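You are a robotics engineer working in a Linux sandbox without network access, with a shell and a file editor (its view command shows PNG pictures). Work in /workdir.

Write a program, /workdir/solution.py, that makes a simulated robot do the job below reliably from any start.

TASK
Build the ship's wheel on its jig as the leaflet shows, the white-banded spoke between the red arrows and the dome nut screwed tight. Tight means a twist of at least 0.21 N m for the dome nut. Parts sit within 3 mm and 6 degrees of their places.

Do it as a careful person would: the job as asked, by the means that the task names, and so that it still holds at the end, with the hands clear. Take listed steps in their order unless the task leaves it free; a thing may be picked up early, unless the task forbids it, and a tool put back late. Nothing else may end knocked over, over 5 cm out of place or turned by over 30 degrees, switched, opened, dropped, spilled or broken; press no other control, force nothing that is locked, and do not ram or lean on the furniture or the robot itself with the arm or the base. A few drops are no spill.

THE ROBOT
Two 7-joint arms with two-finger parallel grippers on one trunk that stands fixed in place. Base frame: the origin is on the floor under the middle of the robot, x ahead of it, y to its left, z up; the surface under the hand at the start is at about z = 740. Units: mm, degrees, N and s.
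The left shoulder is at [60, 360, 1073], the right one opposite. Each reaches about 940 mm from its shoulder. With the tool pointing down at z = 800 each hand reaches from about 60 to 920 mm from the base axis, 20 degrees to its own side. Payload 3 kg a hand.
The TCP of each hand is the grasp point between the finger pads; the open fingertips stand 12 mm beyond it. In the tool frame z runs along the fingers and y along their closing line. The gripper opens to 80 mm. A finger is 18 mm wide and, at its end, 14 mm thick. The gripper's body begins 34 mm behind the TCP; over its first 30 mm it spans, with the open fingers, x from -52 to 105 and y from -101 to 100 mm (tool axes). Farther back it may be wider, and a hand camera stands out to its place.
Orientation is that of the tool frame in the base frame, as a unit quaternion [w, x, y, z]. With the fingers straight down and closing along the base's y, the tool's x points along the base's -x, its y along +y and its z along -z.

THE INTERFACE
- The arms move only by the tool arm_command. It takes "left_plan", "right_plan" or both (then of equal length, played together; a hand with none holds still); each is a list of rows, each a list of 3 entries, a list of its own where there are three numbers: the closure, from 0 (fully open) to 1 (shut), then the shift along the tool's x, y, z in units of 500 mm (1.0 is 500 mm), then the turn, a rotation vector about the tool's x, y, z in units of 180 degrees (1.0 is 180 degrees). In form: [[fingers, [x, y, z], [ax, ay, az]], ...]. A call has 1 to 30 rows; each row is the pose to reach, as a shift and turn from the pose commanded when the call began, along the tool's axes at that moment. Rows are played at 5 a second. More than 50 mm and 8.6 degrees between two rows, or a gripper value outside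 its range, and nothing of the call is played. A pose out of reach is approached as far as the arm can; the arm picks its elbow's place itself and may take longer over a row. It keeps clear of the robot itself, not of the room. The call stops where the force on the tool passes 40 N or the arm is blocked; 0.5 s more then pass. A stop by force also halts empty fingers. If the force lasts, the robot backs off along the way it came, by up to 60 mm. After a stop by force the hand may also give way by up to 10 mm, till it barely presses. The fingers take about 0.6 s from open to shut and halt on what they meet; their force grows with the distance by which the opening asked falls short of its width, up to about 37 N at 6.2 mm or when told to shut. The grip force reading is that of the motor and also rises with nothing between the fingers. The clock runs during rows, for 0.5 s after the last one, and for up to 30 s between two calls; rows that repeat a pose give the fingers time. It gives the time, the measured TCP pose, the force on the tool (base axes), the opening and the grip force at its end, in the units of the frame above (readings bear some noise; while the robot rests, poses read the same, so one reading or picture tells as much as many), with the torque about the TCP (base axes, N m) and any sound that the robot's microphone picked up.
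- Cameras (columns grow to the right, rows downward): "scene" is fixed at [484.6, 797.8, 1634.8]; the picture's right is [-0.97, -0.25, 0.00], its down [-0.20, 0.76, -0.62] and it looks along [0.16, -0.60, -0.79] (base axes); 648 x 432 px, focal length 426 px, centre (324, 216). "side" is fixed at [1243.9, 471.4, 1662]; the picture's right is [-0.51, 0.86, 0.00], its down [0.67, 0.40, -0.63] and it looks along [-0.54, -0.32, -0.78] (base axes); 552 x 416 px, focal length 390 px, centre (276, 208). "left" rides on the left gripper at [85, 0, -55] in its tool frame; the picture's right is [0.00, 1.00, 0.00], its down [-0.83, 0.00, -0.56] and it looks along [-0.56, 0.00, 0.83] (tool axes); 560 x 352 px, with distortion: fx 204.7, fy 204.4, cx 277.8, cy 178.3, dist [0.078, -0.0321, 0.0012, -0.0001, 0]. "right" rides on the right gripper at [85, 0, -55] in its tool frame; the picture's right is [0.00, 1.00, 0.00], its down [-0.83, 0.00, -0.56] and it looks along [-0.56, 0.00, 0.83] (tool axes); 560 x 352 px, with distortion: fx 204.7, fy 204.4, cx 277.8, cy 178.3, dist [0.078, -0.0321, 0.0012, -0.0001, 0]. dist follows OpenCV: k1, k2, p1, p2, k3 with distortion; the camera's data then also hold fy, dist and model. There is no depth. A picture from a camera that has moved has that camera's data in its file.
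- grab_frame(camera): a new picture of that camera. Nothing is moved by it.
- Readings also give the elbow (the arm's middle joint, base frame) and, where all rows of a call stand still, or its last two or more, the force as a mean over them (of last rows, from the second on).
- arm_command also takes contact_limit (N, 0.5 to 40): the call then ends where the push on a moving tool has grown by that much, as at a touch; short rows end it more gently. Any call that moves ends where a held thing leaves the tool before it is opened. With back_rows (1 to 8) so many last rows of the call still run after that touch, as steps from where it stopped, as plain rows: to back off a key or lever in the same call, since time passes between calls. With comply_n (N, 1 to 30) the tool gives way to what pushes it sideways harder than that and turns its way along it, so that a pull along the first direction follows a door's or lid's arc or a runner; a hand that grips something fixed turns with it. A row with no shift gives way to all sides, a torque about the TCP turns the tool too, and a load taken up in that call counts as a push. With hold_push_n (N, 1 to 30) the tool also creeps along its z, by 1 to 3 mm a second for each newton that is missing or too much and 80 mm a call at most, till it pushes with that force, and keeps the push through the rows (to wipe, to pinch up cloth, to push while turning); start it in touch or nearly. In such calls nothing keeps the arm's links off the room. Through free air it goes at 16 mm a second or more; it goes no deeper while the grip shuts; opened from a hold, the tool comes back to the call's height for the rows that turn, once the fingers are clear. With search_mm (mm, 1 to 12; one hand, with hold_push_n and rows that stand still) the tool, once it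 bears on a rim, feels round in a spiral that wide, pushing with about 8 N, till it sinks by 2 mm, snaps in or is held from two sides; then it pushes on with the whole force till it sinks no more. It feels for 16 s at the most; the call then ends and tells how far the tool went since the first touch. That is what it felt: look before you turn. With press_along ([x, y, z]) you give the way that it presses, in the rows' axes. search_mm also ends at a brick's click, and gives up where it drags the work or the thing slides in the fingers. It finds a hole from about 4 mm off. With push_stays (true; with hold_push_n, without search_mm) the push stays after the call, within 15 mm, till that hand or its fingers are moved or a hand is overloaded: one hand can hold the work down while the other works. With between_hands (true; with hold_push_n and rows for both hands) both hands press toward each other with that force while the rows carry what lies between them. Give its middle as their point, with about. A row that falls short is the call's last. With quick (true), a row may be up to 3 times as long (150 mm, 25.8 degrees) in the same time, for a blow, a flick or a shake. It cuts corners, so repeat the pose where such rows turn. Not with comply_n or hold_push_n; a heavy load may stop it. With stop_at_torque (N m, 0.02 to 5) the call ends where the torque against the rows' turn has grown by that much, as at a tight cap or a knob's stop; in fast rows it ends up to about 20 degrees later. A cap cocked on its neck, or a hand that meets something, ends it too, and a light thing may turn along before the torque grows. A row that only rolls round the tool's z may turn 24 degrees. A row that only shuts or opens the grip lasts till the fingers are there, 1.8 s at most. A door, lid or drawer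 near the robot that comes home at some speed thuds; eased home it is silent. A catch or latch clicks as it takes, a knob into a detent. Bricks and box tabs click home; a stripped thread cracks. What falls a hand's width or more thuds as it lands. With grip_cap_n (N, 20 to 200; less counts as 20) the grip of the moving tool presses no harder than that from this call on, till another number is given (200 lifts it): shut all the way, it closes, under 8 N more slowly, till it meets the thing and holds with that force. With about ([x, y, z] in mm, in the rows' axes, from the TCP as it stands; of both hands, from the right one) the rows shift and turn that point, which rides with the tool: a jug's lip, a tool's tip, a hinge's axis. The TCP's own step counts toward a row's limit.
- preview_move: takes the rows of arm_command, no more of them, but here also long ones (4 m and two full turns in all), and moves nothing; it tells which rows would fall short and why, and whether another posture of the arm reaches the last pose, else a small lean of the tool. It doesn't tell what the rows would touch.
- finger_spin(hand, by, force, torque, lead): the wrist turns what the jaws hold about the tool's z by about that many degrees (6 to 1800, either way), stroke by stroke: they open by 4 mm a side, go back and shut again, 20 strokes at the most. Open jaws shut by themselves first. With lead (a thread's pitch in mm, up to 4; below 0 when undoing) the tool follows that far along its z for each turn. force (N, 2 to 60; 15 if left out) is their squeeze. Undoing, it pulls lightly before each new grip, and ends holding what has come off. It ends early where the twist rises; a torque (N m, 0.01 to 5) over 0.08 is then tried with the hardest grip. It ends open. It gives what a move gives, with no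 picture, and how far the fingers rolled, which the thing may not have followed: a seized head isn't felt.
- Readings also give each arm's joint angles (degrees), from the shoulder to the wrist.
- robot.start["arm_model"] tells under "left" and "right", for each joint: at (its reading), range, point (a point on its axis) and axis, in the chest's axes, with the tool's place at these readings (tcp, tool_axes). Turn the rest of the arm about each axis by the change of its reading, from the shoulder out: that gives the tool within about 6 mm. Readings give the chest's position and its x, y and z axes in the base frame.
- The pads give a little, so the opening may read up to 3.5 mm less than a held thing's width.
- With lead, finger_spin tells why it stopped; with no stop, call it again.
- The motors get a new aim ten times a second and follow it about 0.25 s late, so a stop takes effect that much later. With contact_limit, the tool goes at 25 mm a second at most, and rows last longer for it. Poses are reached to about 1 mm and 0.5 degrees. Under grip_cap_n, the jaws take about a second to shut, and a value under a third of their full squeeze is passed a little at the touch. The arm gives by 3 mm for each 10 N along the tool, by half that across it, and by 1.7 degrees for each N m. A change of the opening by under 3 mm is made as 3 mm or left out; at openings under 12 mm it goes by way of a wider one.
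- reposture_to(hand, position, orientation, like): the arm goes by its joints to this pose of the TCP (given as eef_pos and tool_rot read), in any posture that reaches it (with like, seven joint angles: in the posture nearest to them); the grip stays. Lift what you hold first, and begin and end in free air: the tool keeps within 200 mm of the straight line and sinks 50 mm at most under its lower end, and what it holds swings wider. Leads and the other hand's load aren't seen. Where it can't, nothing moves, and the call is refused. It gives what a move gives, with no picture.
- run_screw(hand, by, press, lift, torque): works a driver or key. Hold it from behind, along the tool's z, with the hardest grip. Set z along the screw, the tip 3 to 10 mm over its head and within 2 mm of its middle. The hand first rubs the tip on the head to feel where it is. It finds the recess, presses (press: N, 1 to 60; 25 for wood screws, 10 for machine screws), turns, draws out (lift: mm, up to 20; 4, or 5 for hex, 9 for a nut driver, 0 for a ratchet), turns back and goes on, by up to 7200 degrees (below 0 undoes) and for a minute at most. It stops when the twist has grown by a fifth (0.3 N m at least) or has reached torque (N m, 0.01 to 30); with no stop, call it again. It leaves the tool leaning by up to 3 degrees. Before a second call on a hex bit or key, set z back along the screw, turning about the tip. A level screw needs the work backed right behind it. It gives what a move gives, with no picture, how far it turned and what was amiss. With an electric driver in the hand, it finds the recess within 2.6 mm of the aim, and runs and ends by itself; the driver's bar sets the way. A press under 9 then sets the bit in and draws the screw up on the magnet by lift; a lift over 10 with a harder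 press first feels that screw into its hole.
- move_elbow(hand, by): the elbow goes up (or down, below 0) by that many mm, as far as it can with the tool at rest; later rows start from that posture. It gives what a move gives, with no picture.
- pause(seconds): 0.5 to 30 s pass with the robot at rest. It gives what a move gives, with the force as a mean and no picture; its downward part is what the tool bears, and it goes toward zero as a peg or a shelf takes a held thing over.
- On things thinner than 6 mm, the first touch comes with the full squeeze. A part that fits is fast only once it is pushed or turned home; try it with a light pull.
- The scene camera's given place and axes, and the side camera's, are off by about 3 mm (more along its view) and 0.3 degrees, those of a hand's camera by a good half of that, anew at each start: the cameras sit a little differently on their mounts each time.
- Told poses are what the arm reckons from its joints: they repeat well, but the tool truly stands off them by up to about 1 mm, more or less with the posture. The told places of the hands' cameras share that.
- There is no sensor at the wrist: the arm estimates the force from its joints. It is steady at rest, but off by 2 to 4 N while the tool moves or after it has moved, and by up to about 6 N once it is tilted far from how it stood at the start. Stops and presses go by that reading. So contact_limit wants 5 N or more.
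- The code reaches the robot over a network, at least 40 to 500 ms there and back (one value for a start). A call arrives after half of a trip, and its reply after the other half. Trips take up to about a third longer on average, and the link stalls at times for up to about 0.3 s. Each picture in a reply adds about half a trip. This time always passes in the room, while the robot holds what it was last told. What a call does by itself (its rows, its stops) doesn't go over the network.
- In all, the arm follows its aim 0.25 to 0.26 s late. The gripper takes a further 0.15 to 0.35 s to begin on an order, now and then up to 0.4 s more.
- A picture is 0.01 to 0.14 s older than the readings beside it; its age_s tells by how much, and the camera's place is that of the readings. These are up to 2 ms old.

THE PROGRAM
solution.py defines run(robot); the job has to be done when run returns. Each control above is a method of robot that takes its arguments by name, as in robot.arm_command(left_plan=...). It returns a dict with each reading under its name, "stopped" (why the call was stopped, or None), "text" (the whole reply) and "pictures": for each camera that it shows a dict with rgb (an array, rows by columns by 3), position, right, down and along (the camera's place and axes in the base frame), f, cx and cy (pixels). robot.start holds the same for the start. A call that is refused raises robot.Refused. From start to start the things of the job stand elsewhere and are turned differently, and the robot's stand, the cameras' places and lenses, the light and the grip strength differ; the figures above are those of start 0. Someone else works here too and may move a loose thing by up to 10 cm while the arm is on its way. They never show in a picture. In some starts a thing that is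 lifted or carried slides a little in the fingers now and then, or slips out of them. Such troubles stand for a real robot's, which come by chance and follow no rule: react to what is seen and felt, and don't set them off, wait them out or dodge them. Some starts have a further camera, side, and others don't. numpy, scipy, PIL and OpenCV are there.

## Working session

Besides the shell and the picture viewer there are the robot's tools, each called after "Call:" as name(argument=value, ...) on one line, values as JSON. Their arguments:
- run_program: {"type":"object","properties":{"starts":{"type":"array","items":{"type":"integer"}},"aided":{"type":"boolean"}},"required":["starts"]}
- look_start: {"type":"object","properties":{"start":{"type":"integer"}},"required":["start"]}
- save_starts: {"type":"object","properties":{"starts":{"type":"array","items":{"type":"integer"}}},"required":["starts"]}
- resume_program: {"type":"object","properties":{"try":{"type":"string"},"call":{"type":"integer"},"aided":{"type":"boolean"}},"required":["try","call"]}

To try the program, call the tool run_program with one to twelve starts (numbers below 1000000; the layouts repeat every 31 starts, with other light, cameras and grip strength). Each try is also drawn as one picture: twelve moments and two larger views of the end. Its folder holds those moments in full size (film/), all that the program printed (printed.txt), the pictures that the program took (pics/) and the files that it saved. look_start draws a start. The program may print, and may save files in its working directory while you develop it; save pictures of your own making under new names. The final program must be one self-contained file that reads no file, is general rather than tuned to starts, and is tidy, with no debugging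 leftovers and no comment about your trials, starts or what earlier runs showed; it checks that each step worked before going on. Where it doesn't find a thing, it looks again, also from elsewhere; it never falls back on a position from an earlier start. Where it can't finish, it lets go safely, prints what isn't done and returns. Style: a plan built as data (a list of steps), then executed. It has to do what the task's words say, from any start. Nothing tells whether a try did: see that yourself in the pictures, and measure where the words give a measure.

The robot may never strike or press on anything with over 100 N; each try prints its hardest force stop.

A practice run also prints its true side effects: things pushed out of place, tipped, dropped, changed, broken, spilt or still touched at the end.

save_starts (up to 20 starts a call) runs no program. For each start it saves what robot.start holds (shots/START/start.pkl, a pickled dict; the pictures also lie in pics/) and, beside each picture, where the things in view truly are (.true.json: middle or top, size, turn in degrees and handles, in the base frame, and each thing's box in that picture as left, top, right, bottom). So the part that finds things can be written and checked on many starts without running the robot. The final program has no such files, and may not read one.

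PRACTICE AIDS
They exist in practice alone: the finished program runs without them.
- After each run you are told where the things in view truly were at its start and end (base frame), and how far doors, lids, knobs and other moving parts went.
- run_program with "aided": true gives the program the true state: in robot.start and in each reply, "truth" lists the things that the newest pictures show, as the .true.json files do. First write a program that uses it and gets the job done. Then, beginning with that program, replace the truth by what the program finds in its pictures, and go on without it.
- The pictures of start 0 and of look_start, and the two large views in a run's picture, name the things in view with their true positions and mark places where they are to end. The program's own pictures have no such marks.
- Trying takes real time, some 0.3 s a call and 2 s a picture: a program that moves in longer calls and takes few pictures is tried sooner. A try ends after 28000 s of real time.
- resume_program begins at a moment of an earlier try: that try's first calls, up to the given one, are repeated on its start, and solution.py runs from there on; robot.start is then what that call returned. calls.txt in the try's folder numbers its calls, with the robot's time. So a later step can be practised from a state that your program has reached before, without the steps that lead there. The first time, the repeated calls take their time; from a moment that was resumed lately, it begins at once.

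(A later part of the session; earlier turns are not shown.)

Call:
run_program(starts=[12,16,17,18,20,21])

```text
start 12: the program ran to its end; ended at 1200 s after 489 calls; force stops 0; side effects: none; picture: runs/028_start12/film.png
truly, at the start (base frame, mm): wheel hub middle [704.0, -162.0, 758.0], turned -164.0 degrees; wheel spoke middle [677.0, 484.0, 751.0], turned 94.0 degrees; rim segment middle [426.0, -238.0, 750.0], turned 52.0 degrees; wheel spoke middle [547.0, 468.0, 751.0], turned -90.0 degrees; rim segment middle [603.0, -288.0, 750.0], turned 156.0 degrees; king spoke middle [590.0, 482.0, 751.0], turned 93.0 degrees; rim segment middle [519.0, -121.0, 750.0], turned 2.0 degrees; wheel spoke middle [801.0, 446.0, 751.0], turned 110.0 degrees; rim segment middle [538.0, -252.0, 750.0], turned -4.0 degrees; wheel spoke middle [440.0, 422.0, 751.0], turned -97.0 degrees; rim segment middle [600.0, -147.0, 750.0], turned 14.0 degrees; wheel spoke middle [634.0, 436.0, 751.0], turned -90.0 degrees; rim segment middle [508.0, -348.0, 750.0], turned -48.0 degrees; wheel spoke middle [725.0, 435.0, 751.0], turned -93.0 degrees; rim segment middle [826.0, -115.0, 750.0], turned 30.0 degrees; wheel spoke middle [503.0, 469.0, 751.0], turned 91.0 degrees
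truly, at the end (base frame, mm): wheel hub middle [635.0, 120.0, 770.0], turned -180.0 degrees; wheel spoke middle [708.0, 193.0, 763.0], turned 45.0 degrees; rim segment middle [743.0, 75.0, 762.0], turned -22.0 degrees; wheel spoke middle [531.0, 120.0, 763.0], turned -180.0 degrees; rim segment middle [527.0, 164.0, 762.0], turned 158.0 degrees; king spoke middle [738.0, 120.0, 763.0], turned 0.0 degrees; rim segment middle [743.0, 165.0, 762.0], turned 22.0 degrees; wheel spoke middle [635.0, 223.0, 763.0], turned 90.0 degrees; rim segment middle [589.0, 12.0, 762.0], turned -112.0 degrees; wheel spoke middle [562.0, 193.0, 763.0], turned 135.0 degrees; rim segment middle [679.0, 228.0, 762.0], turned 68.0 degrees; wheel spoke middle [634.0, 17.0, 763.0], turned -90.0 degrees; rim segment middle [679.0, 11.0, 762.0], turned -68.0 degrees; wheel spoke middle [561.0, 47.0, 763.0], turned -135.0 degrees; rim segment middle [590.0, 228.0, 762.0], turned 113.0 degrees; wheel spoke middle [708.0, 47.0, 763.0], turned -45.0 degrees
seat the spoke at 180 degrees: forced drop
seat the spoke at 315 degrees: the spoke is no longer where it was
seat the segment at 112.5 degrees: forced drop
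seat the segment at 292.5 degrees: forced drop
seat the cap: forced drop

start 16: the program ran to its end; ended at 2063 s after 839 calls; force stops 0; side effects: none; picture: runs/028_start16/film.png
truly, at the start (base frame, mm): wheel hub middle [857.0, -29.0, 758.0], turned 0.0 degrees; wheel spoke middle [730.0, 471.0, 751.0], turned 95.0 degrees; rim segment middle [513.0, -147.0, 750.0], turned 1.0 degrees; wheel spoke middle [593.0, 436.0, 751.0], turned -90.0 degrees; rim segment middle [484.0, -266.0, 750.0], turned -2.0 degrees; king spoke middle [631.0, 484.0, 751.0], turned 90.0 degrees; rim segment middle [571.0, -131.0, 750.0], turned 15.0 degrees; wheel spoke middle [853.0, 382.0, 751.0], turned 95.0 degrees; rim segment middle [557.0, -252.0, 750.0], turned -22.0 degrees; wheel spoke middle [488.0, 417.0, 751.0], turned -88.0 degrees; rim segment middle [646.0, -108.0, 750.0], turned 9.0 degrees; wheel spoke middle [681.0, 428.0, 751.0], turned -91.0 degrees; rim segment middle [640.0, -260.0, 750.0], turned 3.0 degrees; wheel spoke middle [798.0, 460.0, 751.0], turned -89.0 degrees; rim segment middle [766.0, -388.0, 750.0], turned 124.0 degrees; wheel spoke middle [543.0, 439.0, 751.0], turned 96.0 degrees
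truly, at the end (base frame, mm): wheel hub middle [685.0, 120.0, 770.0], turned 0.0 degrees; wheel spoke middle [758.0, 193.0, 763.0], turned 45.0 degrees; rim segment middle [794.0, 75.0, 762.0], turned -23.0 degrees; wheel spoke middle [758.0, 47.0, 763.0], turned -45.0 degrees; rim segment middle [640.0, 229.0, 762.0], turned 113.0 degrees; king spoke middle [789.0, 120.0, 763.0], turned 0.0 degrees; rim segment middle [729.0, 229.0, 762.0], turned 67.0 degrees; wheel spoke middle [612.0, 193.0, 763.0], turned 135.0 degrees; rim segment middle [729.0, 12.0, 762.0], turned -67.0 degrees; wheel spoke middle [581.0, 120.0, 763.0], turned -180.0 degrees; rim segment middle [793.0, 165.0, 762.0], turned 22.0 degrees; wheel spoke middle [685.0, 16.0, 763.0], turned -90.0 degrees; rim segment middle [639.0, 12.0, 762.0], turned -113.0 degrees; wheel spoke middle [611.0, 47.0, 763.0], turned -135.0 degrees; rim segment middle [577.0, 75.0, 762.0], turned -158.0 degrees; wheel spoke middle [685.0, 224.0, 763.0], turned 90.0 degrees
seat the hub: forced drop
seat the white-banded spoke at 0 degrees: the white-banded spoke slipped out of the fingers
seat the white-banded spoke at 0 degrees: forced drop
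seat the spoke at 180 degrees: forced drop
seat the spoke at 180 degrees: forced drop
seat the spoke at 270 degrees: forced drop
seat the spoke at 135 degrees: forced drop
seat the spoke at 135 degrees: forced drop
seat the spoke at 135 degrees: the spoke slipped out of the fingers
seat the spoke at 225 degrees: forced drop
seat the spoke at 225 degrees: forced drop
seat the segment at 112.5 degrees: forced drop
seat the segment at 112.5 degrees: forced drop
seat the segment at 202.5 degrees: forced drop
seat the segment at 157.5 degrees: forced drop
seat the cap: forced drop

start 17: the program ran to its end; ended at 1582 s after 734 calls; force stops 1, the hardest at 40 N; side effects: none; picture: runs/028_start17/film.png
truly, at the start (base frame, mm): wheel hub middle [726.0, -97.0, 758.0], turned 4.0 degrees; wheel spoke middle [680.0, 492.0, 751.0], turned 91.0 degrees; rim segment middle [453.0, -122.0, 750.0], turned 27.0 degrees; wheel spoke middle [547.0, 380.0, 751.0], turned -89.0 degrees; rim segment middle [550.0, -334.0, 750.0], turned 83.0 degrees; king spoke middle [593.0, 452.0, 751.0], turned 88.0 degrees; rim segment middle [519.0, -85.0, 750.0], turned 3.0 degrees; wheel spoke middle [775.0, 467.0, 751.0], turned 95.0 degrees; rim segment middle [644.0, -264.0, 750.0], turned -84.0 degrees; wheel spoke middle [453.0, 368.0, 751.0], turned -93.0 degrees; rim segment middle [586.0, -144.0, 750.0], turned -4.0 degrees; wheel spoke middle [635.0, 395.0, 751.0], turned -89.0 degrees; rim segment middle [879.0, -150.0, 750.0], turned -105.0 degrees; wheel spoke middle [725.0, 436.0, 751.0], turned -90.0 degrees; rim segment middle [646.0, -172.0, 750.0], turned 1.0 degrees; wheel spoke middle [502.0, 457.0, 751.0], turned 87.0 degrees
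truly, at the end (base frame, mm): wheel hub middle [635.0, 120.0, 770.0], turned 0.0 degrees; wheel spoke middle [634.0, 223.0, 763.0], turned 90.0 degrees; rim segment middle [590.0, 228.0, 762.0], turned 113.0 degrees; wheel spoke middle [561.0, 47.0, 763.0], turned -135.0 degrees; rim segment middle [527.0, 75.0, 762.0], turned -158.0 degrees; king spoke middle [738.0, 120.0, 763.0], turned 0.0 degrees; rim segment middle [679.0, 228.0, 762.0], turned 68.0 degrees; wheel spoke middle [707.0, 193.0, 763.0], turned 45.0 degrees; rim segment middle [679.0, 12.0, 762.0], turned -68.0 degrees; wheel spoke middle [635.0, 16.0, 763.0], turned -90.0 degrees; rim segment middle [743.0, 75.0, 762.0], turned -22.0 degrees; wheel spoke middle [532.0, 120.0, 763.0], turned -180.0 degrees; rim segment middle [590.0, 12.0, 762.0], turned -112.0 degrees; wheel spoke middle [562.0, 193.0, 763.0], turned 135.0 degrees; rim segment middle [743.0, 166.0, 762.0], turned 23.0 degrees; wheel spoke middle [707.0, 47.0, 763.0], turned -45.0 degrees
seat the hub: forced drop
seat the hub: forced drop
seat the white-banded spoke at 0 degrees: forced drop
seat the white-banded spoke at 0 degrees: forced drop
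seat the white-banded spoke at 0 degrees: the fingers did not get hold of the white-banded spoke
seat the spoke at 180 degrees: forced drop
seat the spoke at 45 degrees: the fingers did not get hold of the spoke
seat the segment at 292.5 degrees: forced drop
seat the segment at 292.5 degrees: forced drop
seat the segment at 337.5 degrees: forced drop
seat the segment at 337.5 degrees: forced drop
seat the cap: forced drop

start 18: the program ran to its end; ended at 2592 s after 1167 calls; force stops 0; side effects: none; picture: runs/028_start18/film.png
truly, at the start (base frame, mm): wheel hub middle [839.0, -89.0, 758.0], turned -162.0 degrees; wheel spoke middle [732.0, 474.0, 751.0], turned 90.0 degrees; rim segment middle [492.0, -123.0, 750.0], turned 3.0 degrees; wheel spoke middle [591.0, 449.0, 751.0], turned -91.0 degrees; rim segment middle [502.0, -311.0, 750.0], turned 15.0 degrees; king spoke middle [638.0, 468.0, 751.0], turned 92.0 degrees; rim segment middle [550.0, -120.0, 750.0], turned -5.0 degrees; wheel spoke middle [879.0, 374.0, 751.0], turned 85.0 degrees; rim segment middle [573.0, -294.0, 750.0], turned 4.0 degrees; wheel spoke middle [495.0, 426.0, 751.0], turned -89.0 degrees; rim segment middle [878.0, -287.0, 750.0], turned 172.0 degrees; wheel spoke middle [691.0, 432.0, 751.0], turned -91.0 degrees; rim segment middle [629.0, -226.0, 750.0], turned -12.0 degrees; wheel spoke middle [803.0, 351.0, 751.0], turned -84.0 degrees; rim segment middle [696.0, -101.0, 750.0], turned 54.0 degrees; wheel spoke middle [541.0, 428.0, 751.0], turned 94.0 degrees
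truly, at the end (base frame, mm): wheel hub middle [685.0, 120.0, 770.0], turned 180.0 degrees; wheel spoke middle [758.0, 193.0, 763.0], turned 45.0 degrees; rim segment middle [640.0, 228.0, 762.0], turned 113.0 degrees; wheel spoke middle [612.0, 46.0, 763.0], turned -135.0 degrees; rim segment middle [577.0, 165.0, 762.0], turned 157.0 degrees; king spoke middle [789.0, 120.0, 763.0], turned 0.0 degrees; rim segment middle [793.0, 165.0, 762.0], turned 23.0 degrees; wheel spoke middle [612.0, 193.0, 763.0], turned 136.0 degrees; rim segment middle [576.0, 76.0, 762.0], turned -158.0 degrees; wheel spoke middle [581.0, 120.0, 763.0], turned -180.0 degrees; rim segment middle [793.0, 75.0, 762.0], turned -22.0 degrees; wheel spoke middle [758.0, 46.0, 763.0], turned -45.0 degrees; rim segment middle [640.0, 12.0, 762.0], turned -112.0 degrees; wheel spoke middle [685.0, 17.0, 763.0], turned -90.0 degrees; rim segment middle [729.0, 228.0, 762.0], turned 68.0 degrees; wheel spoke middle [685.0, 223.0, 763.0], turned 91.0 degrees
seat the white-banded spoke at 0 degrees: the white-banded spoke is no longer where it was
seat the white-banded spoke at 0 degrees: forced drop
seat the spoke at 90 degrees: the spoke slipped out of the fingers
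seat the spoke at 180 degrees: forced drop
seat the spoke at 180 degrees: forced drop
seat the spoke at 315 degrees: forced drop
seat the spoke at 315 degrees: forced drop
seat the segment at 22.5 degrees: forced drop
seat the segment at 112.5 degrees: forced drop
seat the segment at 112.5 degrees: the segment slipped out of the fingers
seat the segment at 292.5 degrees: forced drop
seat the segment at 292.5 degrees: forced drop
seat the segment at 67.5 degrees: forced drop
seat the segment at 67.5 degrees: forced drop
seat the segment at 337.5 degrees: forced drop
seat the segment at 337.5 degrees: forced drop
start the dome nut: forced drop
start the dome nut: forced drop
seat the segment at 202.5 degrees: the fingers did not get hold of the dome nut
seat the segment at 202.5 degrees: the fingers did not get hold of the dome nut
seat the segment at 202.5 degrees: forced drop
start the dome nut: forced drop

start 20: the program ran to its end; ended at 2088 s after 882 calls; force stops 0; side effects: none; picture: runs/028_start20/film.png
truly, at the start (base frame, mm): wheel hub middle [723.0, -161.0, 758.0], turned 178.0 degrees; wheel spoke middle [677.0, 370.0, 751.0], turned 91.0 degrees; rim segment middle [448.0, -139.0, 750.0], turned 2.0 degrees; wheel spoke middle [541.0, 380.0, 751.0], turned -90.0 degrees; rim segment middle [563.0, -442.0, 750.0], turned 67.0 degrees; king spoke middle [589.0, 414.0, 751.0], turned 90.0 degrees; rim segment middle [452.0, -426.0, 750.0], turned 15.0 degrees; wheel spoke middle [825.0, 341.0, 751.0], turned -103.0 degrees; rim segment middle [471.0, -272.0, 750.0], turned -104.0 degrees; wheel spoke middle [445.0, 363.0, 751.0], turned -85.0 degrees; rim segment middle [822.0, -55.0, 750.0], turned -180.0 degrees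; wheel spoke middle [635.0, 374.0, 751.0], turned -89.0 degrees; rim segment middle [571.0, -294.0, 750.0], turned 30.0 degrees; wheel spoke middle [749.0, 351.0, 751.0], turned -94.0 degrees; rim segment middle [606.0, -175.0, 750.0], turned -153.0 degrees; wheel spoke middle [497.0, 430.0, 751.0], turned 86.0 degrees
truly, at the end (base frame, mm): wheel hub middle [635.0, 70.0, 770.0], turned -180.0 degrees; wheel spoke middle [562.0, 143.0, 763.0], turned 135.0 degrees; rim segment middle [743.0, 115.0, 762.0], turned 22.0 degrees; wheel spoke middle [709.0, 143.0, 763.0], turned 45.0 degrees; rim segment middle [527.0, 25.0, 762.0], turned -158.0 degrees; king spoke middle [739.0, 70.0, 763.0], turned 0.0 degrees; rim segment middle [591.0, -39.0, 762.0], turned -111.0 degrees; wheel spoke middle [532.0, 69.0, 763.0], turned 180.0 degrees; rim segment middle [680.0, -38.0, 762.0], turned -67.0 degrees; wheel spoke middle [636.0, -34.0, 763.0], turned -90.0 degrees; rim segment middle [744.0, 26.0, 762.0], turned -23.0 degrees; wheel spoke middle [707.0, -3.0, 763.0], turned -45.0 degrees; rim segment middle [591.0, 178.0, 762.0], turned 112.0 degrees; wheel spoke middle [561.0, -3.0, 763.0], turned -135.0 degrees; rim segment middle [681.0, 179.0, 762.0], turned 67.0 degrees; wheel spoke middle [636.0, 174.0, 763.0], turned 90.0 degrees
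seat the segment at 22.5 degrees: forced drop
seat the segment at 292.5 degrees: forced drop
seat the segment at 337.5 degrees: forced drop
seat the segment at 337.5 degrees: forced drop
start the dome nut: forced drop
start the dome nut: forced drop
not done: start the dome nut
not done: tighten the dome nut
not done: check the wheel

start 21: the program ran to its end; ended at 1356 s after 616 calls; force stops 0; side effects: none; picture: runs/028_start21/film.png
truly, at the start (base frame, mm): wheel hub middle [773.0, -139.0, 758.0], turned 116.0 degrees; wheel spoke middle [681.0, 341.0, 751.0], turned 90.0 degrees; rim segment middle [434.0, 117.0, 750.0], turned -164.0 degrees; wheel spoke middle [538.0, 403.0, 751.0], turned -88.0 degrees; rim segment middle [514.0, -330.0, 750.0], turned -72.0 degrees; king spoke middle [591.0, 419.0, 751.0], turned 87.0 degrees; rim segment middle [520.0, -120.0, 750.0], turned -6.0 degrees; wheel spoke middle [773.0, 450.0, 751.0], turned 96.0 degrees; rim segment middle [594.0, -427.0, 750.0], turned 118.0 degrees; wheel spoke middle [431.0, 386.0, 751.0], turned -88.0 degrees; rim segment middle [577.0, -190.0, 750.0], turned -3.0 degrees; wheel spoke middle [634.0, 386.0, 751.0], turned -90.0 degrees; rim segment middle [698.0, -340.0, 750.0], turned -31.0 degrees; wheel spoke middle [725.0, 386.0, 751.0], turned -90.0 degrees; rim segment middle [653.0, -161.0, 750.0], turned -30.0 degrees; wheel spoke middle [490.0, 392.0, 751.0], turned 89.0 degrees
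truly, at the end (base frame, mm): wheel hub middle [635.0, 70.0, 770.0], turned -180.0 degrees; wheel spoke middle [562.0, 143.0, 763.0], turned 135.0 degrees; rim segment middle [590.0, 177.0, 762.0], turned 113.0 degrees; wheel spoke middle [562.0, -3.0, 763.0], turned -135.0 degrees; rim segment middle [590.0, -38.0, 762.0], turned -113.0 degrees; king spoke middle [739.0, 71.0, 763.0], turned 0.0 degrees; rim segment middle [743.0, 115.0, 762.0], turned 23.0 degrees; wheel spoke middle [634.0, 173.0, 763.0], turned 90.0 degrees; rim segment middle [527.0, 114.0, 762.0], turned 158.0 degrees; wheel spoke middle [635.0, -33.0, 763.0], turned -90.0 degrees; rim segment middle [679.0, 178.0, 762.0], turned 68.0 degrees; wheel spoke middle [532.0, 70.0, 763.0], turned -180.0 degrees; rim segment middle [679.0, -38.0, 762.0], turned -67.0 degrees; wheel spoke middle [708.0, -3.0, 763.0], turned -46.0 degrees; rim segment middle [743.0, 25.0, 762.0], turned -23.0 degrees; wheel spoke middle [708.0, 144.0, 763.0], turned 45.0 degrees
seat the white-banded spoke at 0 degrees: forced drop
seat the segment at 112.5 degrees: the segment slipped out of the fingers
seat the segment at 112.5 degrees: forced drop
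seat the segment at 112.5 degrees: forced drop
seat the segment at 112.5 degrees: the segment slipped out of the fingers
seat the segment at 337.5 degrees: forced drop
seat the cap: the cap slipped out of the fingers
start the dome nut: forced drop
start the dome nut: forced drop
```

```bash
cd /workdir && ./R 028 | cut -c1-2000
```

```text
== 028_start12 |s180 + drop(r240,z29) ?spo(491,362,751 t0 0.90) |s315 !spoke is no longer where it was + ?spo(503,486,751 t0 0.88) |g112.5 + drop(r153,z43) ?seg(817,9,750 t0 0.88) |g292.5 + drop(r310,z29) ?seg(597,-228,750 t0 0.89) |cap + drop(r140,z33) ?cap(722,-63,740 t0 0.92) |nut F1.1 |check END []
== 028_start16 |hub + drop(r0,z59) ?hub(728,86,752 t0 0.91) |s0 !SLIP + drop(r333,z33) ?whi(632,499,751 t0 0.89) + drop(r192,z36) ?whi(732,351,751 t0 0.86) B |s180 + drop(r129,z52) ?spo(536,210,751 t89 0.93) relayl52 + drop(r205,z34) ?spo(548,248,750 t88 0.94) |s270 + drop(r119,z69) ?spo(715,53,769 t39 0.90) relayl26 + ?spo(682,361,751 t0 0.93) |s135 relayl656 + ?spo(641,479,751 t89 0.91) + drop(r140,z43) ?spo(655,305,765 t53 0.90) relayl33 + drop(r204,z43) ?spo(650,303,764 t75 0.90) relayl49 + ?spo(644,384,751 t0 0.91) !SLIP + drop(r125,z52) ?spo(592,259,760 t11 0.91) |s225 relayl4 + drop(r229,z18) ?dom(547,-29,740 t0 0.88) relayl4 + drop(r230,z18) ?dom(547,-29,740 t0 0.89) relayl4 + ?dom(521,-40,740 t0 0.85) |s315 relayl56 + ?spo(661,459,751 t0 0.91) |g112.5 + drop(r52,z70) ?seg(623,76,775 t25 0.93) relayr16 + drop(r182,z40) ?seg(622,6,762 t0 0.91) relayl11 + ?seg(561,320,750 t0 0.93) |g202.5 + drop(r309,z32) ?seg(715,-269,750 t0 0.93) |g157.5 + drop(r416,z29) ?seg(639,-360,750 t0 0.94) |cap + drop(r23,z64) ?cap(743,22,773 t1 0.90) |nut F0.5 |check END []
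== 028_start17 |hub + drop(r140,z26) ?hub(718,-78,740 t0 0.87) + drop(r95,z27) ?hub(710,-50,747 t9 0.87) |s0 + drop(r305,z32) ?whi(592,466,751 t0 0.87) + drop(r218,z34) ?whi(613,409,756 t5 0.87) relayl36 + ?whi(579,459,751 t0 0.85) !fingers did not get hold of the white-banded  + lag [ 0.14 -2.22 -0.9 0.09 -0.07 -0. ] ?whi(580,459,751 t0 0.85) |s90 relayl1 + ?spo(639,419,751 t0 0.89) |s180 + drop(r135,z44) ?spo(521,190,763 t89 0.89) relayl52 + ?spo(619,458,751 t0 0.89) |s45 !fingers did not get hold of the spoke + ?spo(502,471,751 t0 0.91) |g292.5 + drop(r328,z29) ?seg(644,-267,750 t0 0.85) + drop(r329,z29) ?seg(644,-268,750 t0 0.85) |g67.5 B |g337.5 + drop(r119,z43) ?seg(740,-17,769 t39 0.86) relayl30 + ?seg(562,-121,750 t0 0.92) + drop(r119,z43) ?seg(770,25,767 t30 0.90) relayl14 + ?seg(481,-81,750 t0 0.86) |cap + drop(r0,z61) ?cap(654,36,772 t3 0.89) |nut F0.8 |check END []
== 028_start18 |s0 !white-banded spoke is no longer where it was + ?whi(658,571,751 t0 0.87) + drop(r81,z52) ?whi(701,217,763 t0 0.87) |s90 !SLIP + drop(r218,z33) ?spo(555,349,751 t0 0.91) |s180 + drop(r264,z29) ?spo(689,415,751 t0 0.92) + drop(r148,z37) ?spo(564,291,750 t87 0.92) |s135 relayl31 + ?spo(760,359,751 t0 0.93) |s315 relayl662 + drop(r225,z29) ?spo(564,291,751 t87 0.88) relayl664 + drop(r223,z30) ?spo(564,291,750 t88 0.88) relayl664 + ?spo(560,320,750 t89 0.90) relayl662 + ?spo(560,360,750 t89 0.92) relayl54 + ?spo(561,379,751 t0 0.88) |g22.5 + drop(r118,z43) ?seg(780,150,773 t19 0.94) MOVED white-banded spoke ?whi(804,119,762 t89 0.82) |s0 relayl11 + ?seg(601,-160,750 t0 0.94) relayl663 + ?whi(760,379,751 t0 0.88) |g112.5 + drop(r124,z43) ?seg(663,-74,756 t89 0.92) relayl669 + ?seg(561,-120,756 t88 0.87) relayl652 + ?seg(541,-61,757 t89 0.94) relayl652 !SLIP + drop(r229,z40) ?seg(545,-32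,750 t0 0.91) |g292.5 + drop(r327,z29) ?seg(631,-225,750 t0 0.91) + drop(r143,z43) ?seg(754,-95,750 t0 0.87) slid |g67.5 + drop(r185,z42) ?seg(545,-32,750 t0 0.91) lag [ 2.01 1.62 8.53 -0.89 -0.2 -0.17] + drop(r70,z51) ?seg(597,96,775 t24 0.87) relayl18 + ?seg(601,-100,750 t0 0.94) |g337.5 relayr49 + drop(r356,z31) ?seg(873,-257,750 t0 0.90) relayr48 + drop(r275,z28) ?seg(806,-144,750 t0 0.93) |nut + drop(r21,z64) ?dom(603,78,765 t90 0.90) + ?dom(617,93,765 t89 0.85) + ?dom(624,98,771 t141 0.59) relayl1 |g202.5 drop(r192,z41) ?seg(595,-11,767 t30 0.91) relayr688 !fingers did not get hold of the dome nut + ?dom(630,104,764 t34 0.62) relayr32 !fingers did not get hold of the dome nut + ?dom(628,98,771 t142 0.65) relayr692 + ?dom(554,72,765 t90 0.88) relayl661 + ?dom(541,298,753 t90 0.83) relayl13 + ?seg(520,-60,750 t0 0.90) + drop(r205,z42) ?seg(520,-60,750 t0 0.92) |nut relayl42 + ?dom(559,320,740 t0 0.90) + drop(r142,z33) ?dom(579,289,740 t0 0.88) F1.3 |check END []
== 028_start20 |s315 B |g22.5 + drop(r119,z43) ?seg(719,50,775 t26 0.89) relayl18 + ?seg(760,280,750 t0 0.93) |g292.5 + drop(r329,z29) ?seg(618,-280,750 t0 0.91) |g337.5 relayr46 + ?seg(540,-139,750 t0 0.91) + drop(r119,z43) ?seg(749,-40,778 t7 0.89) + drop(r119,z43) ?seg(771,-25,766 t28 0.90) relayl21 + ?seg(759,300,750 t0 0.87) |nut + drop(r0,z64) ?dom(584,-15,771 t120 0.83) + ?dom(606,8,775 t147 0.90) relayr669 + ?dom(540,-158,763 t146 0.88) relayr654 + drop(r279,z43) ?dom(539,-158,763 t146 0.86) relayr654 + ?dom(558,-198,763 t146 0.85) relayr654 + ?dom(559,-239,763 t146 0.85) relayr654 + ?dom(580,-279,764 t146 0.83) relayr654 + ?dom(580,-339,764 t147 0.82) relayr653 + ?dom(579,-399,764 t146 0.86) relayr653 + ?dom(560,-419,764 t146 0.85) relayr653 + ?dom(559,-419,764 t146 0.85) relayr653 + ?dom(560,-420,764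 t147 0.86) relayr653 + ?dom(559,-399,764 t146 0.87) relayr653 + ?dom(559,-419,764 t147 0.86) relayr653 + ?dom(559,-419,764 t147 0.85) relayr653 + ?dom(559,-419,764 t146 0.87) relayr653 + ?dom(559,-419,764 t146 0.86) relayr653 + ?dom(559,-419,764 t147 0.86) relayr653 + ?dom(559,-419,764 t146 0.85) relayr653 END ['start the dome nut', 'tighten the dome nut', 'check the wheel']
== 028_start21 |s0 + drop(r343,z30) ?whi(592,433,751 t0 0.85) |s180 relayl3 + ?seg(799,240,750 t0 0.86) |g22.5 slid |g112.5 !SLIP + drop(r266,z29) ?seg(739,298,750 t0 0.89) + drop(r241,z29) ?seg(653,320,750 t0 0.85) + drop(r223,z29) ?seg(651,319,750 t0 0.86) !SLIP + drop(r223,z29) ?seg(635,305,750 t0 0.87) B |g337.5 + drop(r143,z43) ?seg(786,-81,750 t0 0.86) |cap !SLIP + drop(r157,z33) ?cap(710,-134,740 t0 0.89) |nut + drop(r165,z31) ?dom(577,-109,740 t0 0.77) + drop(r71,z33) ?dom(592,-132,753 t93 0.84) relayl70 + ?dom(600,-161,740 t0 0.86) F1.0 |check END []
```

```bash
cd /workdir && grep -n -B14 -A10 "^MOVED" runs/028_start18/log.txt | grep -v -E "^[0-9]+. *(cmd|swing|look|sight)" | cut -c1-200; echo; grep -n -B22 -A3 "   lag" runs/028_start17/log.txt | cut -c1-230; grep -n -B8 -A3 "   lag" runs/028_start18/log.txt | cut -c1-230
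```

```text
769-   lie 0 [778.07 151.01 776.38 -19.67  -3.49 -31.91] 0.77937835
770-   lie 90 [780.06 152.91 776.07 -22.79   5.45 -34.27] 0.7859274
771-   lie -90 [780.28 153.09 778.42 -19.7   17.93 -35.35] 0.7914901
772-   rough [([781.0, 150.0, 773.0, -19.0, -5.0, -30.0], 0.93), ([781.0, 150.0, 773.0, -19.0, -5.0, -30.0], 0.93), ([781.0, 150.0, 773.0, -19.0, -5.0, -30.0], 0.93)]
773- search segment [794.81 165.11] [780.94 150.26 773.51 -19.36  -5.42 -29.63] 0.94
774-   recheck segment loose [ 0.   -0.01  0.   -0.01  0.   -0.  ] 0.93
775-   recheck hub 0.0 [-0.11 -0.46  0.09 -0.29 -0.09  0.01] 0.83
776-   recheck white-banded spoke 0 [ 0.06 -0.53  0.13  0.34  0.05 -0.11] 0.08
777:MOVED white-banded spoke
778-   recheck spoke 90 [-0.4  -0.52  0.   -0.09  0.16 -0.15] 0.87
779-   recheck spoke 45 [-1.1   0.22 -0.2  -0.65  0.25 -0.11] 0.88
780-   recheck spoke 315 [-0.57 -0.09  0.03 -1.23  0.12 -0.47] 0.89

265-  sight 0.87 [ 0.53  1.49  1.03  0.08 -0.02 -0.05]
266-   lie 0 [581.85 444.33 751.62  -6.9   -6.11  98.1 ] 0.77842075
267-   rough [([580.0, 460.0, 752.0, -1.0, -1.0, 98.0], 0.85), ([580.0, 460.0, 752.0, -1.0, -1.0, 98.0], 0.85), ([580.0, 460.0, 752.0, 117.0, 136.0, 1.0], 0.85)]
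268- search white-banded spoke [580.23 459.91] [579.8  459.62 751.     0.     0.    98.34] 0.85
269-   recheck spoke loose [ 0.13  0.8   0.22 -0.3   0.03 -0.14] 0.89
270-   recheck spoke loose [ 0.48  0.19  0.   -0.33  3.55 -0.08] 0.92
271-   recheck spoke loose [-0.33  0.49  0.59  0.05  0.01 -0.05] 0.87
272-   recheck spoke loose [ 0.27 -1.51  0.06 -0.91  0.16 -0.37] 0.93
273-   recheck white-banded spoke loose [ 0.   -0.    0.67 -0.78  0.27  0.  ] 0.85
274- way left 23 final [579.8  459.63] lean 0 [129.  19.  87.] [76. 47. 19.]
275-   swing left [ 0.32  0.05  0.1  -0.07 -0.09 -0.09] [-11.  14.   0. 132.   0.  34.  87.] [ -9.  14.  -2. 132.   0.  34.  87.] None
276-   cmd left 3 {} None
277-   look 40 left t 298.1
278- inspect [ 1.38 -0.69 -0.74  0.    0.   -0.18] 0.88
279- way left 18 final [580.28 461.09] lean 0 [129.  19.  87.] [76. 47. 19.]
280-   cmd left 3 {} None
281-   cmd left 3 {} None
282-   cmd left 8 {'contact_limit': 10} stopped in row 8 (left hand): the force on the tool changed by as much as was asked; the commanded pose now lies on the row's line, as far along as the tool got
283- down stopped in row 8 (left hand): the force on the tool changed by as much as was asked; the commanded pose now lies on the row's line, as far along as the tool got [-0.15 -2.56 -7.94 -0.08 -0.09 -0.27] [0.2, 0.5, 1.1] 28.4
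284-TROUBLE the fingers did not get hold of the white-banded spoke
285-STEP seat the white-banded spoke at 0 degrees
286-   cmd left 3 {} None
287:   lag [ 0.14 -2.22 -0.9   0.09 -0.07 -0.  ]
288-   cmd left 2 {} None
289-   cmd left 3 {} None
290-   cmd left 4 {} None
1360-   cmd left 8 {'contact_limit': 10} None
1361- down None [-0.31 -0.28 -0.01 -0.17 -0.04  0.15] [-1.1, 1.5, 2.7] 33.0
1362-   cmd left 3 {} None
1363- gap 26.4 24.2
1364-FORCED segment 7 15
1365-   cmd left 7 {} None
1366-   cmd left 3 {} None
1367-   cmd left 2 {} None
1368:   lag [ 2.01  1.62  8.53 -0.89 -0.2  -0.17]
1369-   cmd left 2 {} None
1370-TROUBLE forced drop
1371-STEP seat the segment at 67.5 degrees
```

```bash
cd /workdir && grep -n -E "cmd .* stopped" runs/028_start17/log.txt | grep -v "as much as was asked" | cut -c1-260; n=$(grep -n -E "cmd .* stopped" runs/028_start17/log.txt | grep -v "as much as was asked" | head -1 | cut -d: -f1); sed -n "$((n-14)),$((n+12))p" runs/028_start17/log.txt | cut -c1-220
```

```text
sed: invalid option -- '1'
Usage: sed [OPTION]... {script-only-if-no-other-script} [input-file]...

  -n, --quiet, --silent
                 suppress automatic printing of pattern space
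      --debug
                 annotate program execution
  -e script, --expression=script
                 add the script to the commands to be executed
  -f script-file, --file=script-file
                 add the contents of script-file to the commands to be executed
  --follow-symlinks
                 follow symlinks when processing in place
  -i[SUFFIX], --in-place[=SUFFIX]
                 edit files in place (makes backup if SUFFIX supplied)
  -l N, --line-length=N
                 specify the desired line-wrap length for the 'l' command
  --posix
                 disable all GNU extensions.
  -E, -r, --regexp-extended
                 use extended regular expressions in the script
                 (for portability use POSIX -E).
  -s, --separate
                 consider files as separate rather than as a single,
                 continuous long stream.
      --sandbox
                 operate in sandbox mode (disable e/r/w commands).
  -u, --unbuffered
                 load minimal amounts of data from the input files and flush
                 the output buffers more often
  -z, --null-data
                 separate lines by NUL characters
      --help     display this help and exit
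      --version  output version information and exit

If no -e, --expression, -f, or --file option is given, then the first
non-option argument is taken as the sed script to interpret.  All
remaining arguments are names of input files; if no input files are
specified, then the standard input is read.

GNU sed home page: <https://www.gnu.org/software/sed/>.
General help using GNU software: <https://www.gnu.org/gethelp/>.
```

```bash
cd /workdir && f=runs/028_start17/log.txt; grep -n -E "swing" $f | grep -v "None$" | cut -c1-260; grep -n " spin" $f | cut -c1-250; grep -n -E "feel" $f | cut -c1-300; grep -i -n -E "force|stop" runs/028_start17/calls.txt | head; ls runs/028_start17; grep -n " down stopped" $f | sed -E 's/stopped.*got//' | cut -c1-200;  grep -n "lower STOP" $f
```

```text
1405: spin ['t: 1415.8', 'stops so far: 1, the hardest at 40 N', 'fingers rolled: 720.0', 'strokes: 6'] [634.58 119.8  812.06] 42.8
1424: spin ['t: 1499.8', 'stops so far: 1, the hardest at 40 N', 'fingers rolled: 1080.0', 'strokes: 7'] [635.4 119.4 810. ] 42.6
1425: spin ['t: 1546.8', 'stops so far: 1, the hardest at 40 N', 'fingers rolled: 364.0', 'strokes: 5', 'stopped: the twist at the wrist rose to the torque asked for'] [634.6 121.  809.4] 42.6
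1426: spin ['t: 1559.2', 'stops so far: 1, the hardest at 40 N', 'fingers rolled: 0.0', 'strokes: 2', 'stopped: the twist at the wrist rose to the torque asked for'] [634.6 120.9 809.1] 42.6
1403:  feel ['the right tool went since the first touch: [-0.1, -0.1, -0.1]']
calls.txt
film
film.png
kept.pkl
log.txt
pics
printed.txt
solution.py
283: down  [-0.15 -2.56 -7.94 -0.08 -0.09 -0.27] [0.2, 0.5, 1.1] 28.4
568: down  [-0.2   0.02 -8.46  0.41  0.07  0.15] [-0.5, 0.7, 1.0] 28.2
468:  lower STOP [ 0.35  0.36  0.96  0.06  0.08 -0.27] [-0.3, 2.5, 2.7]
963:  lower STOP [-0.06 -0.48 18.83 -0.2   0.02  0.17] [-0.5, -0.4, -0.9]
1401:  lower STOP [ 0.07 -0.15  4.02 -0.14 -0.05  0.  ] [-3.0, -1.6, -1.4]
```

```bash
cd /workdir && f=runs/028_start17/log.txt; sed -n 555,600p $f | grep -v -E "^ *(cmd|swing|sight|lie|rough)" | sed -E 's/stopped in.*got/STOP/' | cut -c1-200; grep "^stock" $f | cut -c1-500; sed -n 195,262p $f | grep -E "way|search|recheck|STEP" | cut -c1-200
```

```text
   refresh hub [-0.17  0.   -0.39] 0.89
 nominal [-0.33  0.1  -0.03]
STEP seat the spoke at 45 degrees
 way left 4 final [502.88 471.79] lean 0 [143.  11.  72.] [95. 38. 58.]
   look 68 left t 567.1
 inspect [1.01 0.24 0.04 0.   0.   0.46] 0.93
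 way left 4 final [502.7 472.8] lean 0 [143.  11.  73.] [95. 38. 58.]
 down STOP [-0.2   0.02 -8.46  0.41  0.07  0.15] [-0.5, 0.7, 1.0] 28.2
TROUBLE the fingers did not get hold of the spoke
STEP seat the spoke at 45 degrees
   look 69 left t 578.3
   look 70 left t 582.1
   look 71 left t 585.9
 search spoke [502.7 472.8] [502.6  471.54 751.     0.     0.    86.97] 0.91
   recheck spoke loose [ 1.5  -0.28  0.64 -0.3  -1.03 12.33] 0.8
   recheck spoke loose [ 0.   -0.    0.62 -0.51  0.12  0.  ] 0.91
 way left 3 final [773.46 481.8 ] lean 0 [79. 44. 86.] [95. 38. 58.]
   look 72 left t 596.4
 inspect [ 0.52  0.05 -0.14  0.    0.   -0.03] 0.93
 way left 3 final [773.36 482.32] lean 0 [79. 44. 86.] [95. 38. 58.]
 down None [-0.16 -0.25  0.16 -0.09  0.24 -0.19] [-1.0, 0.7, 0.5] 28.8
 gap 21.6 34.6
 path 13 [786, 817, 817, 809, 809]
stock [('spo', 773, 482), ('spo', 503, 473), ('spo', 636, 379), ('spo', 725, 420), ('spo', 547, 365), ('whi', 594, 467), ('spo', 679, 507), ('spo', 452, 352), ('seg', 454, -122), ('seg', 748, -218), ('seg', 878, -151), ('seg', 644, -266), ('seg', 587, -145), ('seg', 521, -87), ('cap', 871, -315), ('seg', 647, -172), ('seg', 550, -333), ('hub', 726, -98), ('dom', 449, -6)] missing {}
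   recheck white-banded spoke loose [-0.    0.02  0.43 -0.    0.28  0.  ] 0.87
 way left 3 final [592.57 466.62] lean 0 [126.  21.  77.] [76. 47. 19.]
 way left 3 final [593.13 467.45] lean 0 [126.  21.  77.] [76. 47. 19.]
STEP seat the white-banded spoke at 0 degrees
 search white-banded spoke [653.61 337.01] [613.97 409.35 756.65   2.66  -5.42  67.83] 0.87
   recheck spoke loose [ 1.11  4.19  0.94 -0.19 -3.36 -1.25] 0.92
   recheck spoke loose [ 0.62 -1.4   0.39 -0.17  0.11  0.2 ] 0.92
   recheck spoke loose [ 0.53 -0.33  0.3   0.44 -0.01 -0.06] 0.9
   recheck spoke loose [ 0.    0.47 -0.37  0.14  0.45  0.23] 0.86
   recheck white-banded spoke loose [-0.01  0.   -0.   -0.   -0.   -0.  ] 0.87
 way left 35 ('relay', array([580., 460.]), 0, array([ 59.,   0.,   6., 180.,   0.,   0.]), 19.6) [613.97 409.34] lean 6 [ 120.   21. -120.] [128.  20. -99.]
 way left 36 ('relay', array([580., 460.]), 0, array([ 59.,   0.,   6., 180.,   0.,   0.]), 19.6) [614.9  409.66] lean 6 [ 120.   21. -120.] [128.  20. -99.]
STEP seat the white-banded spoke at 0 degrees
```

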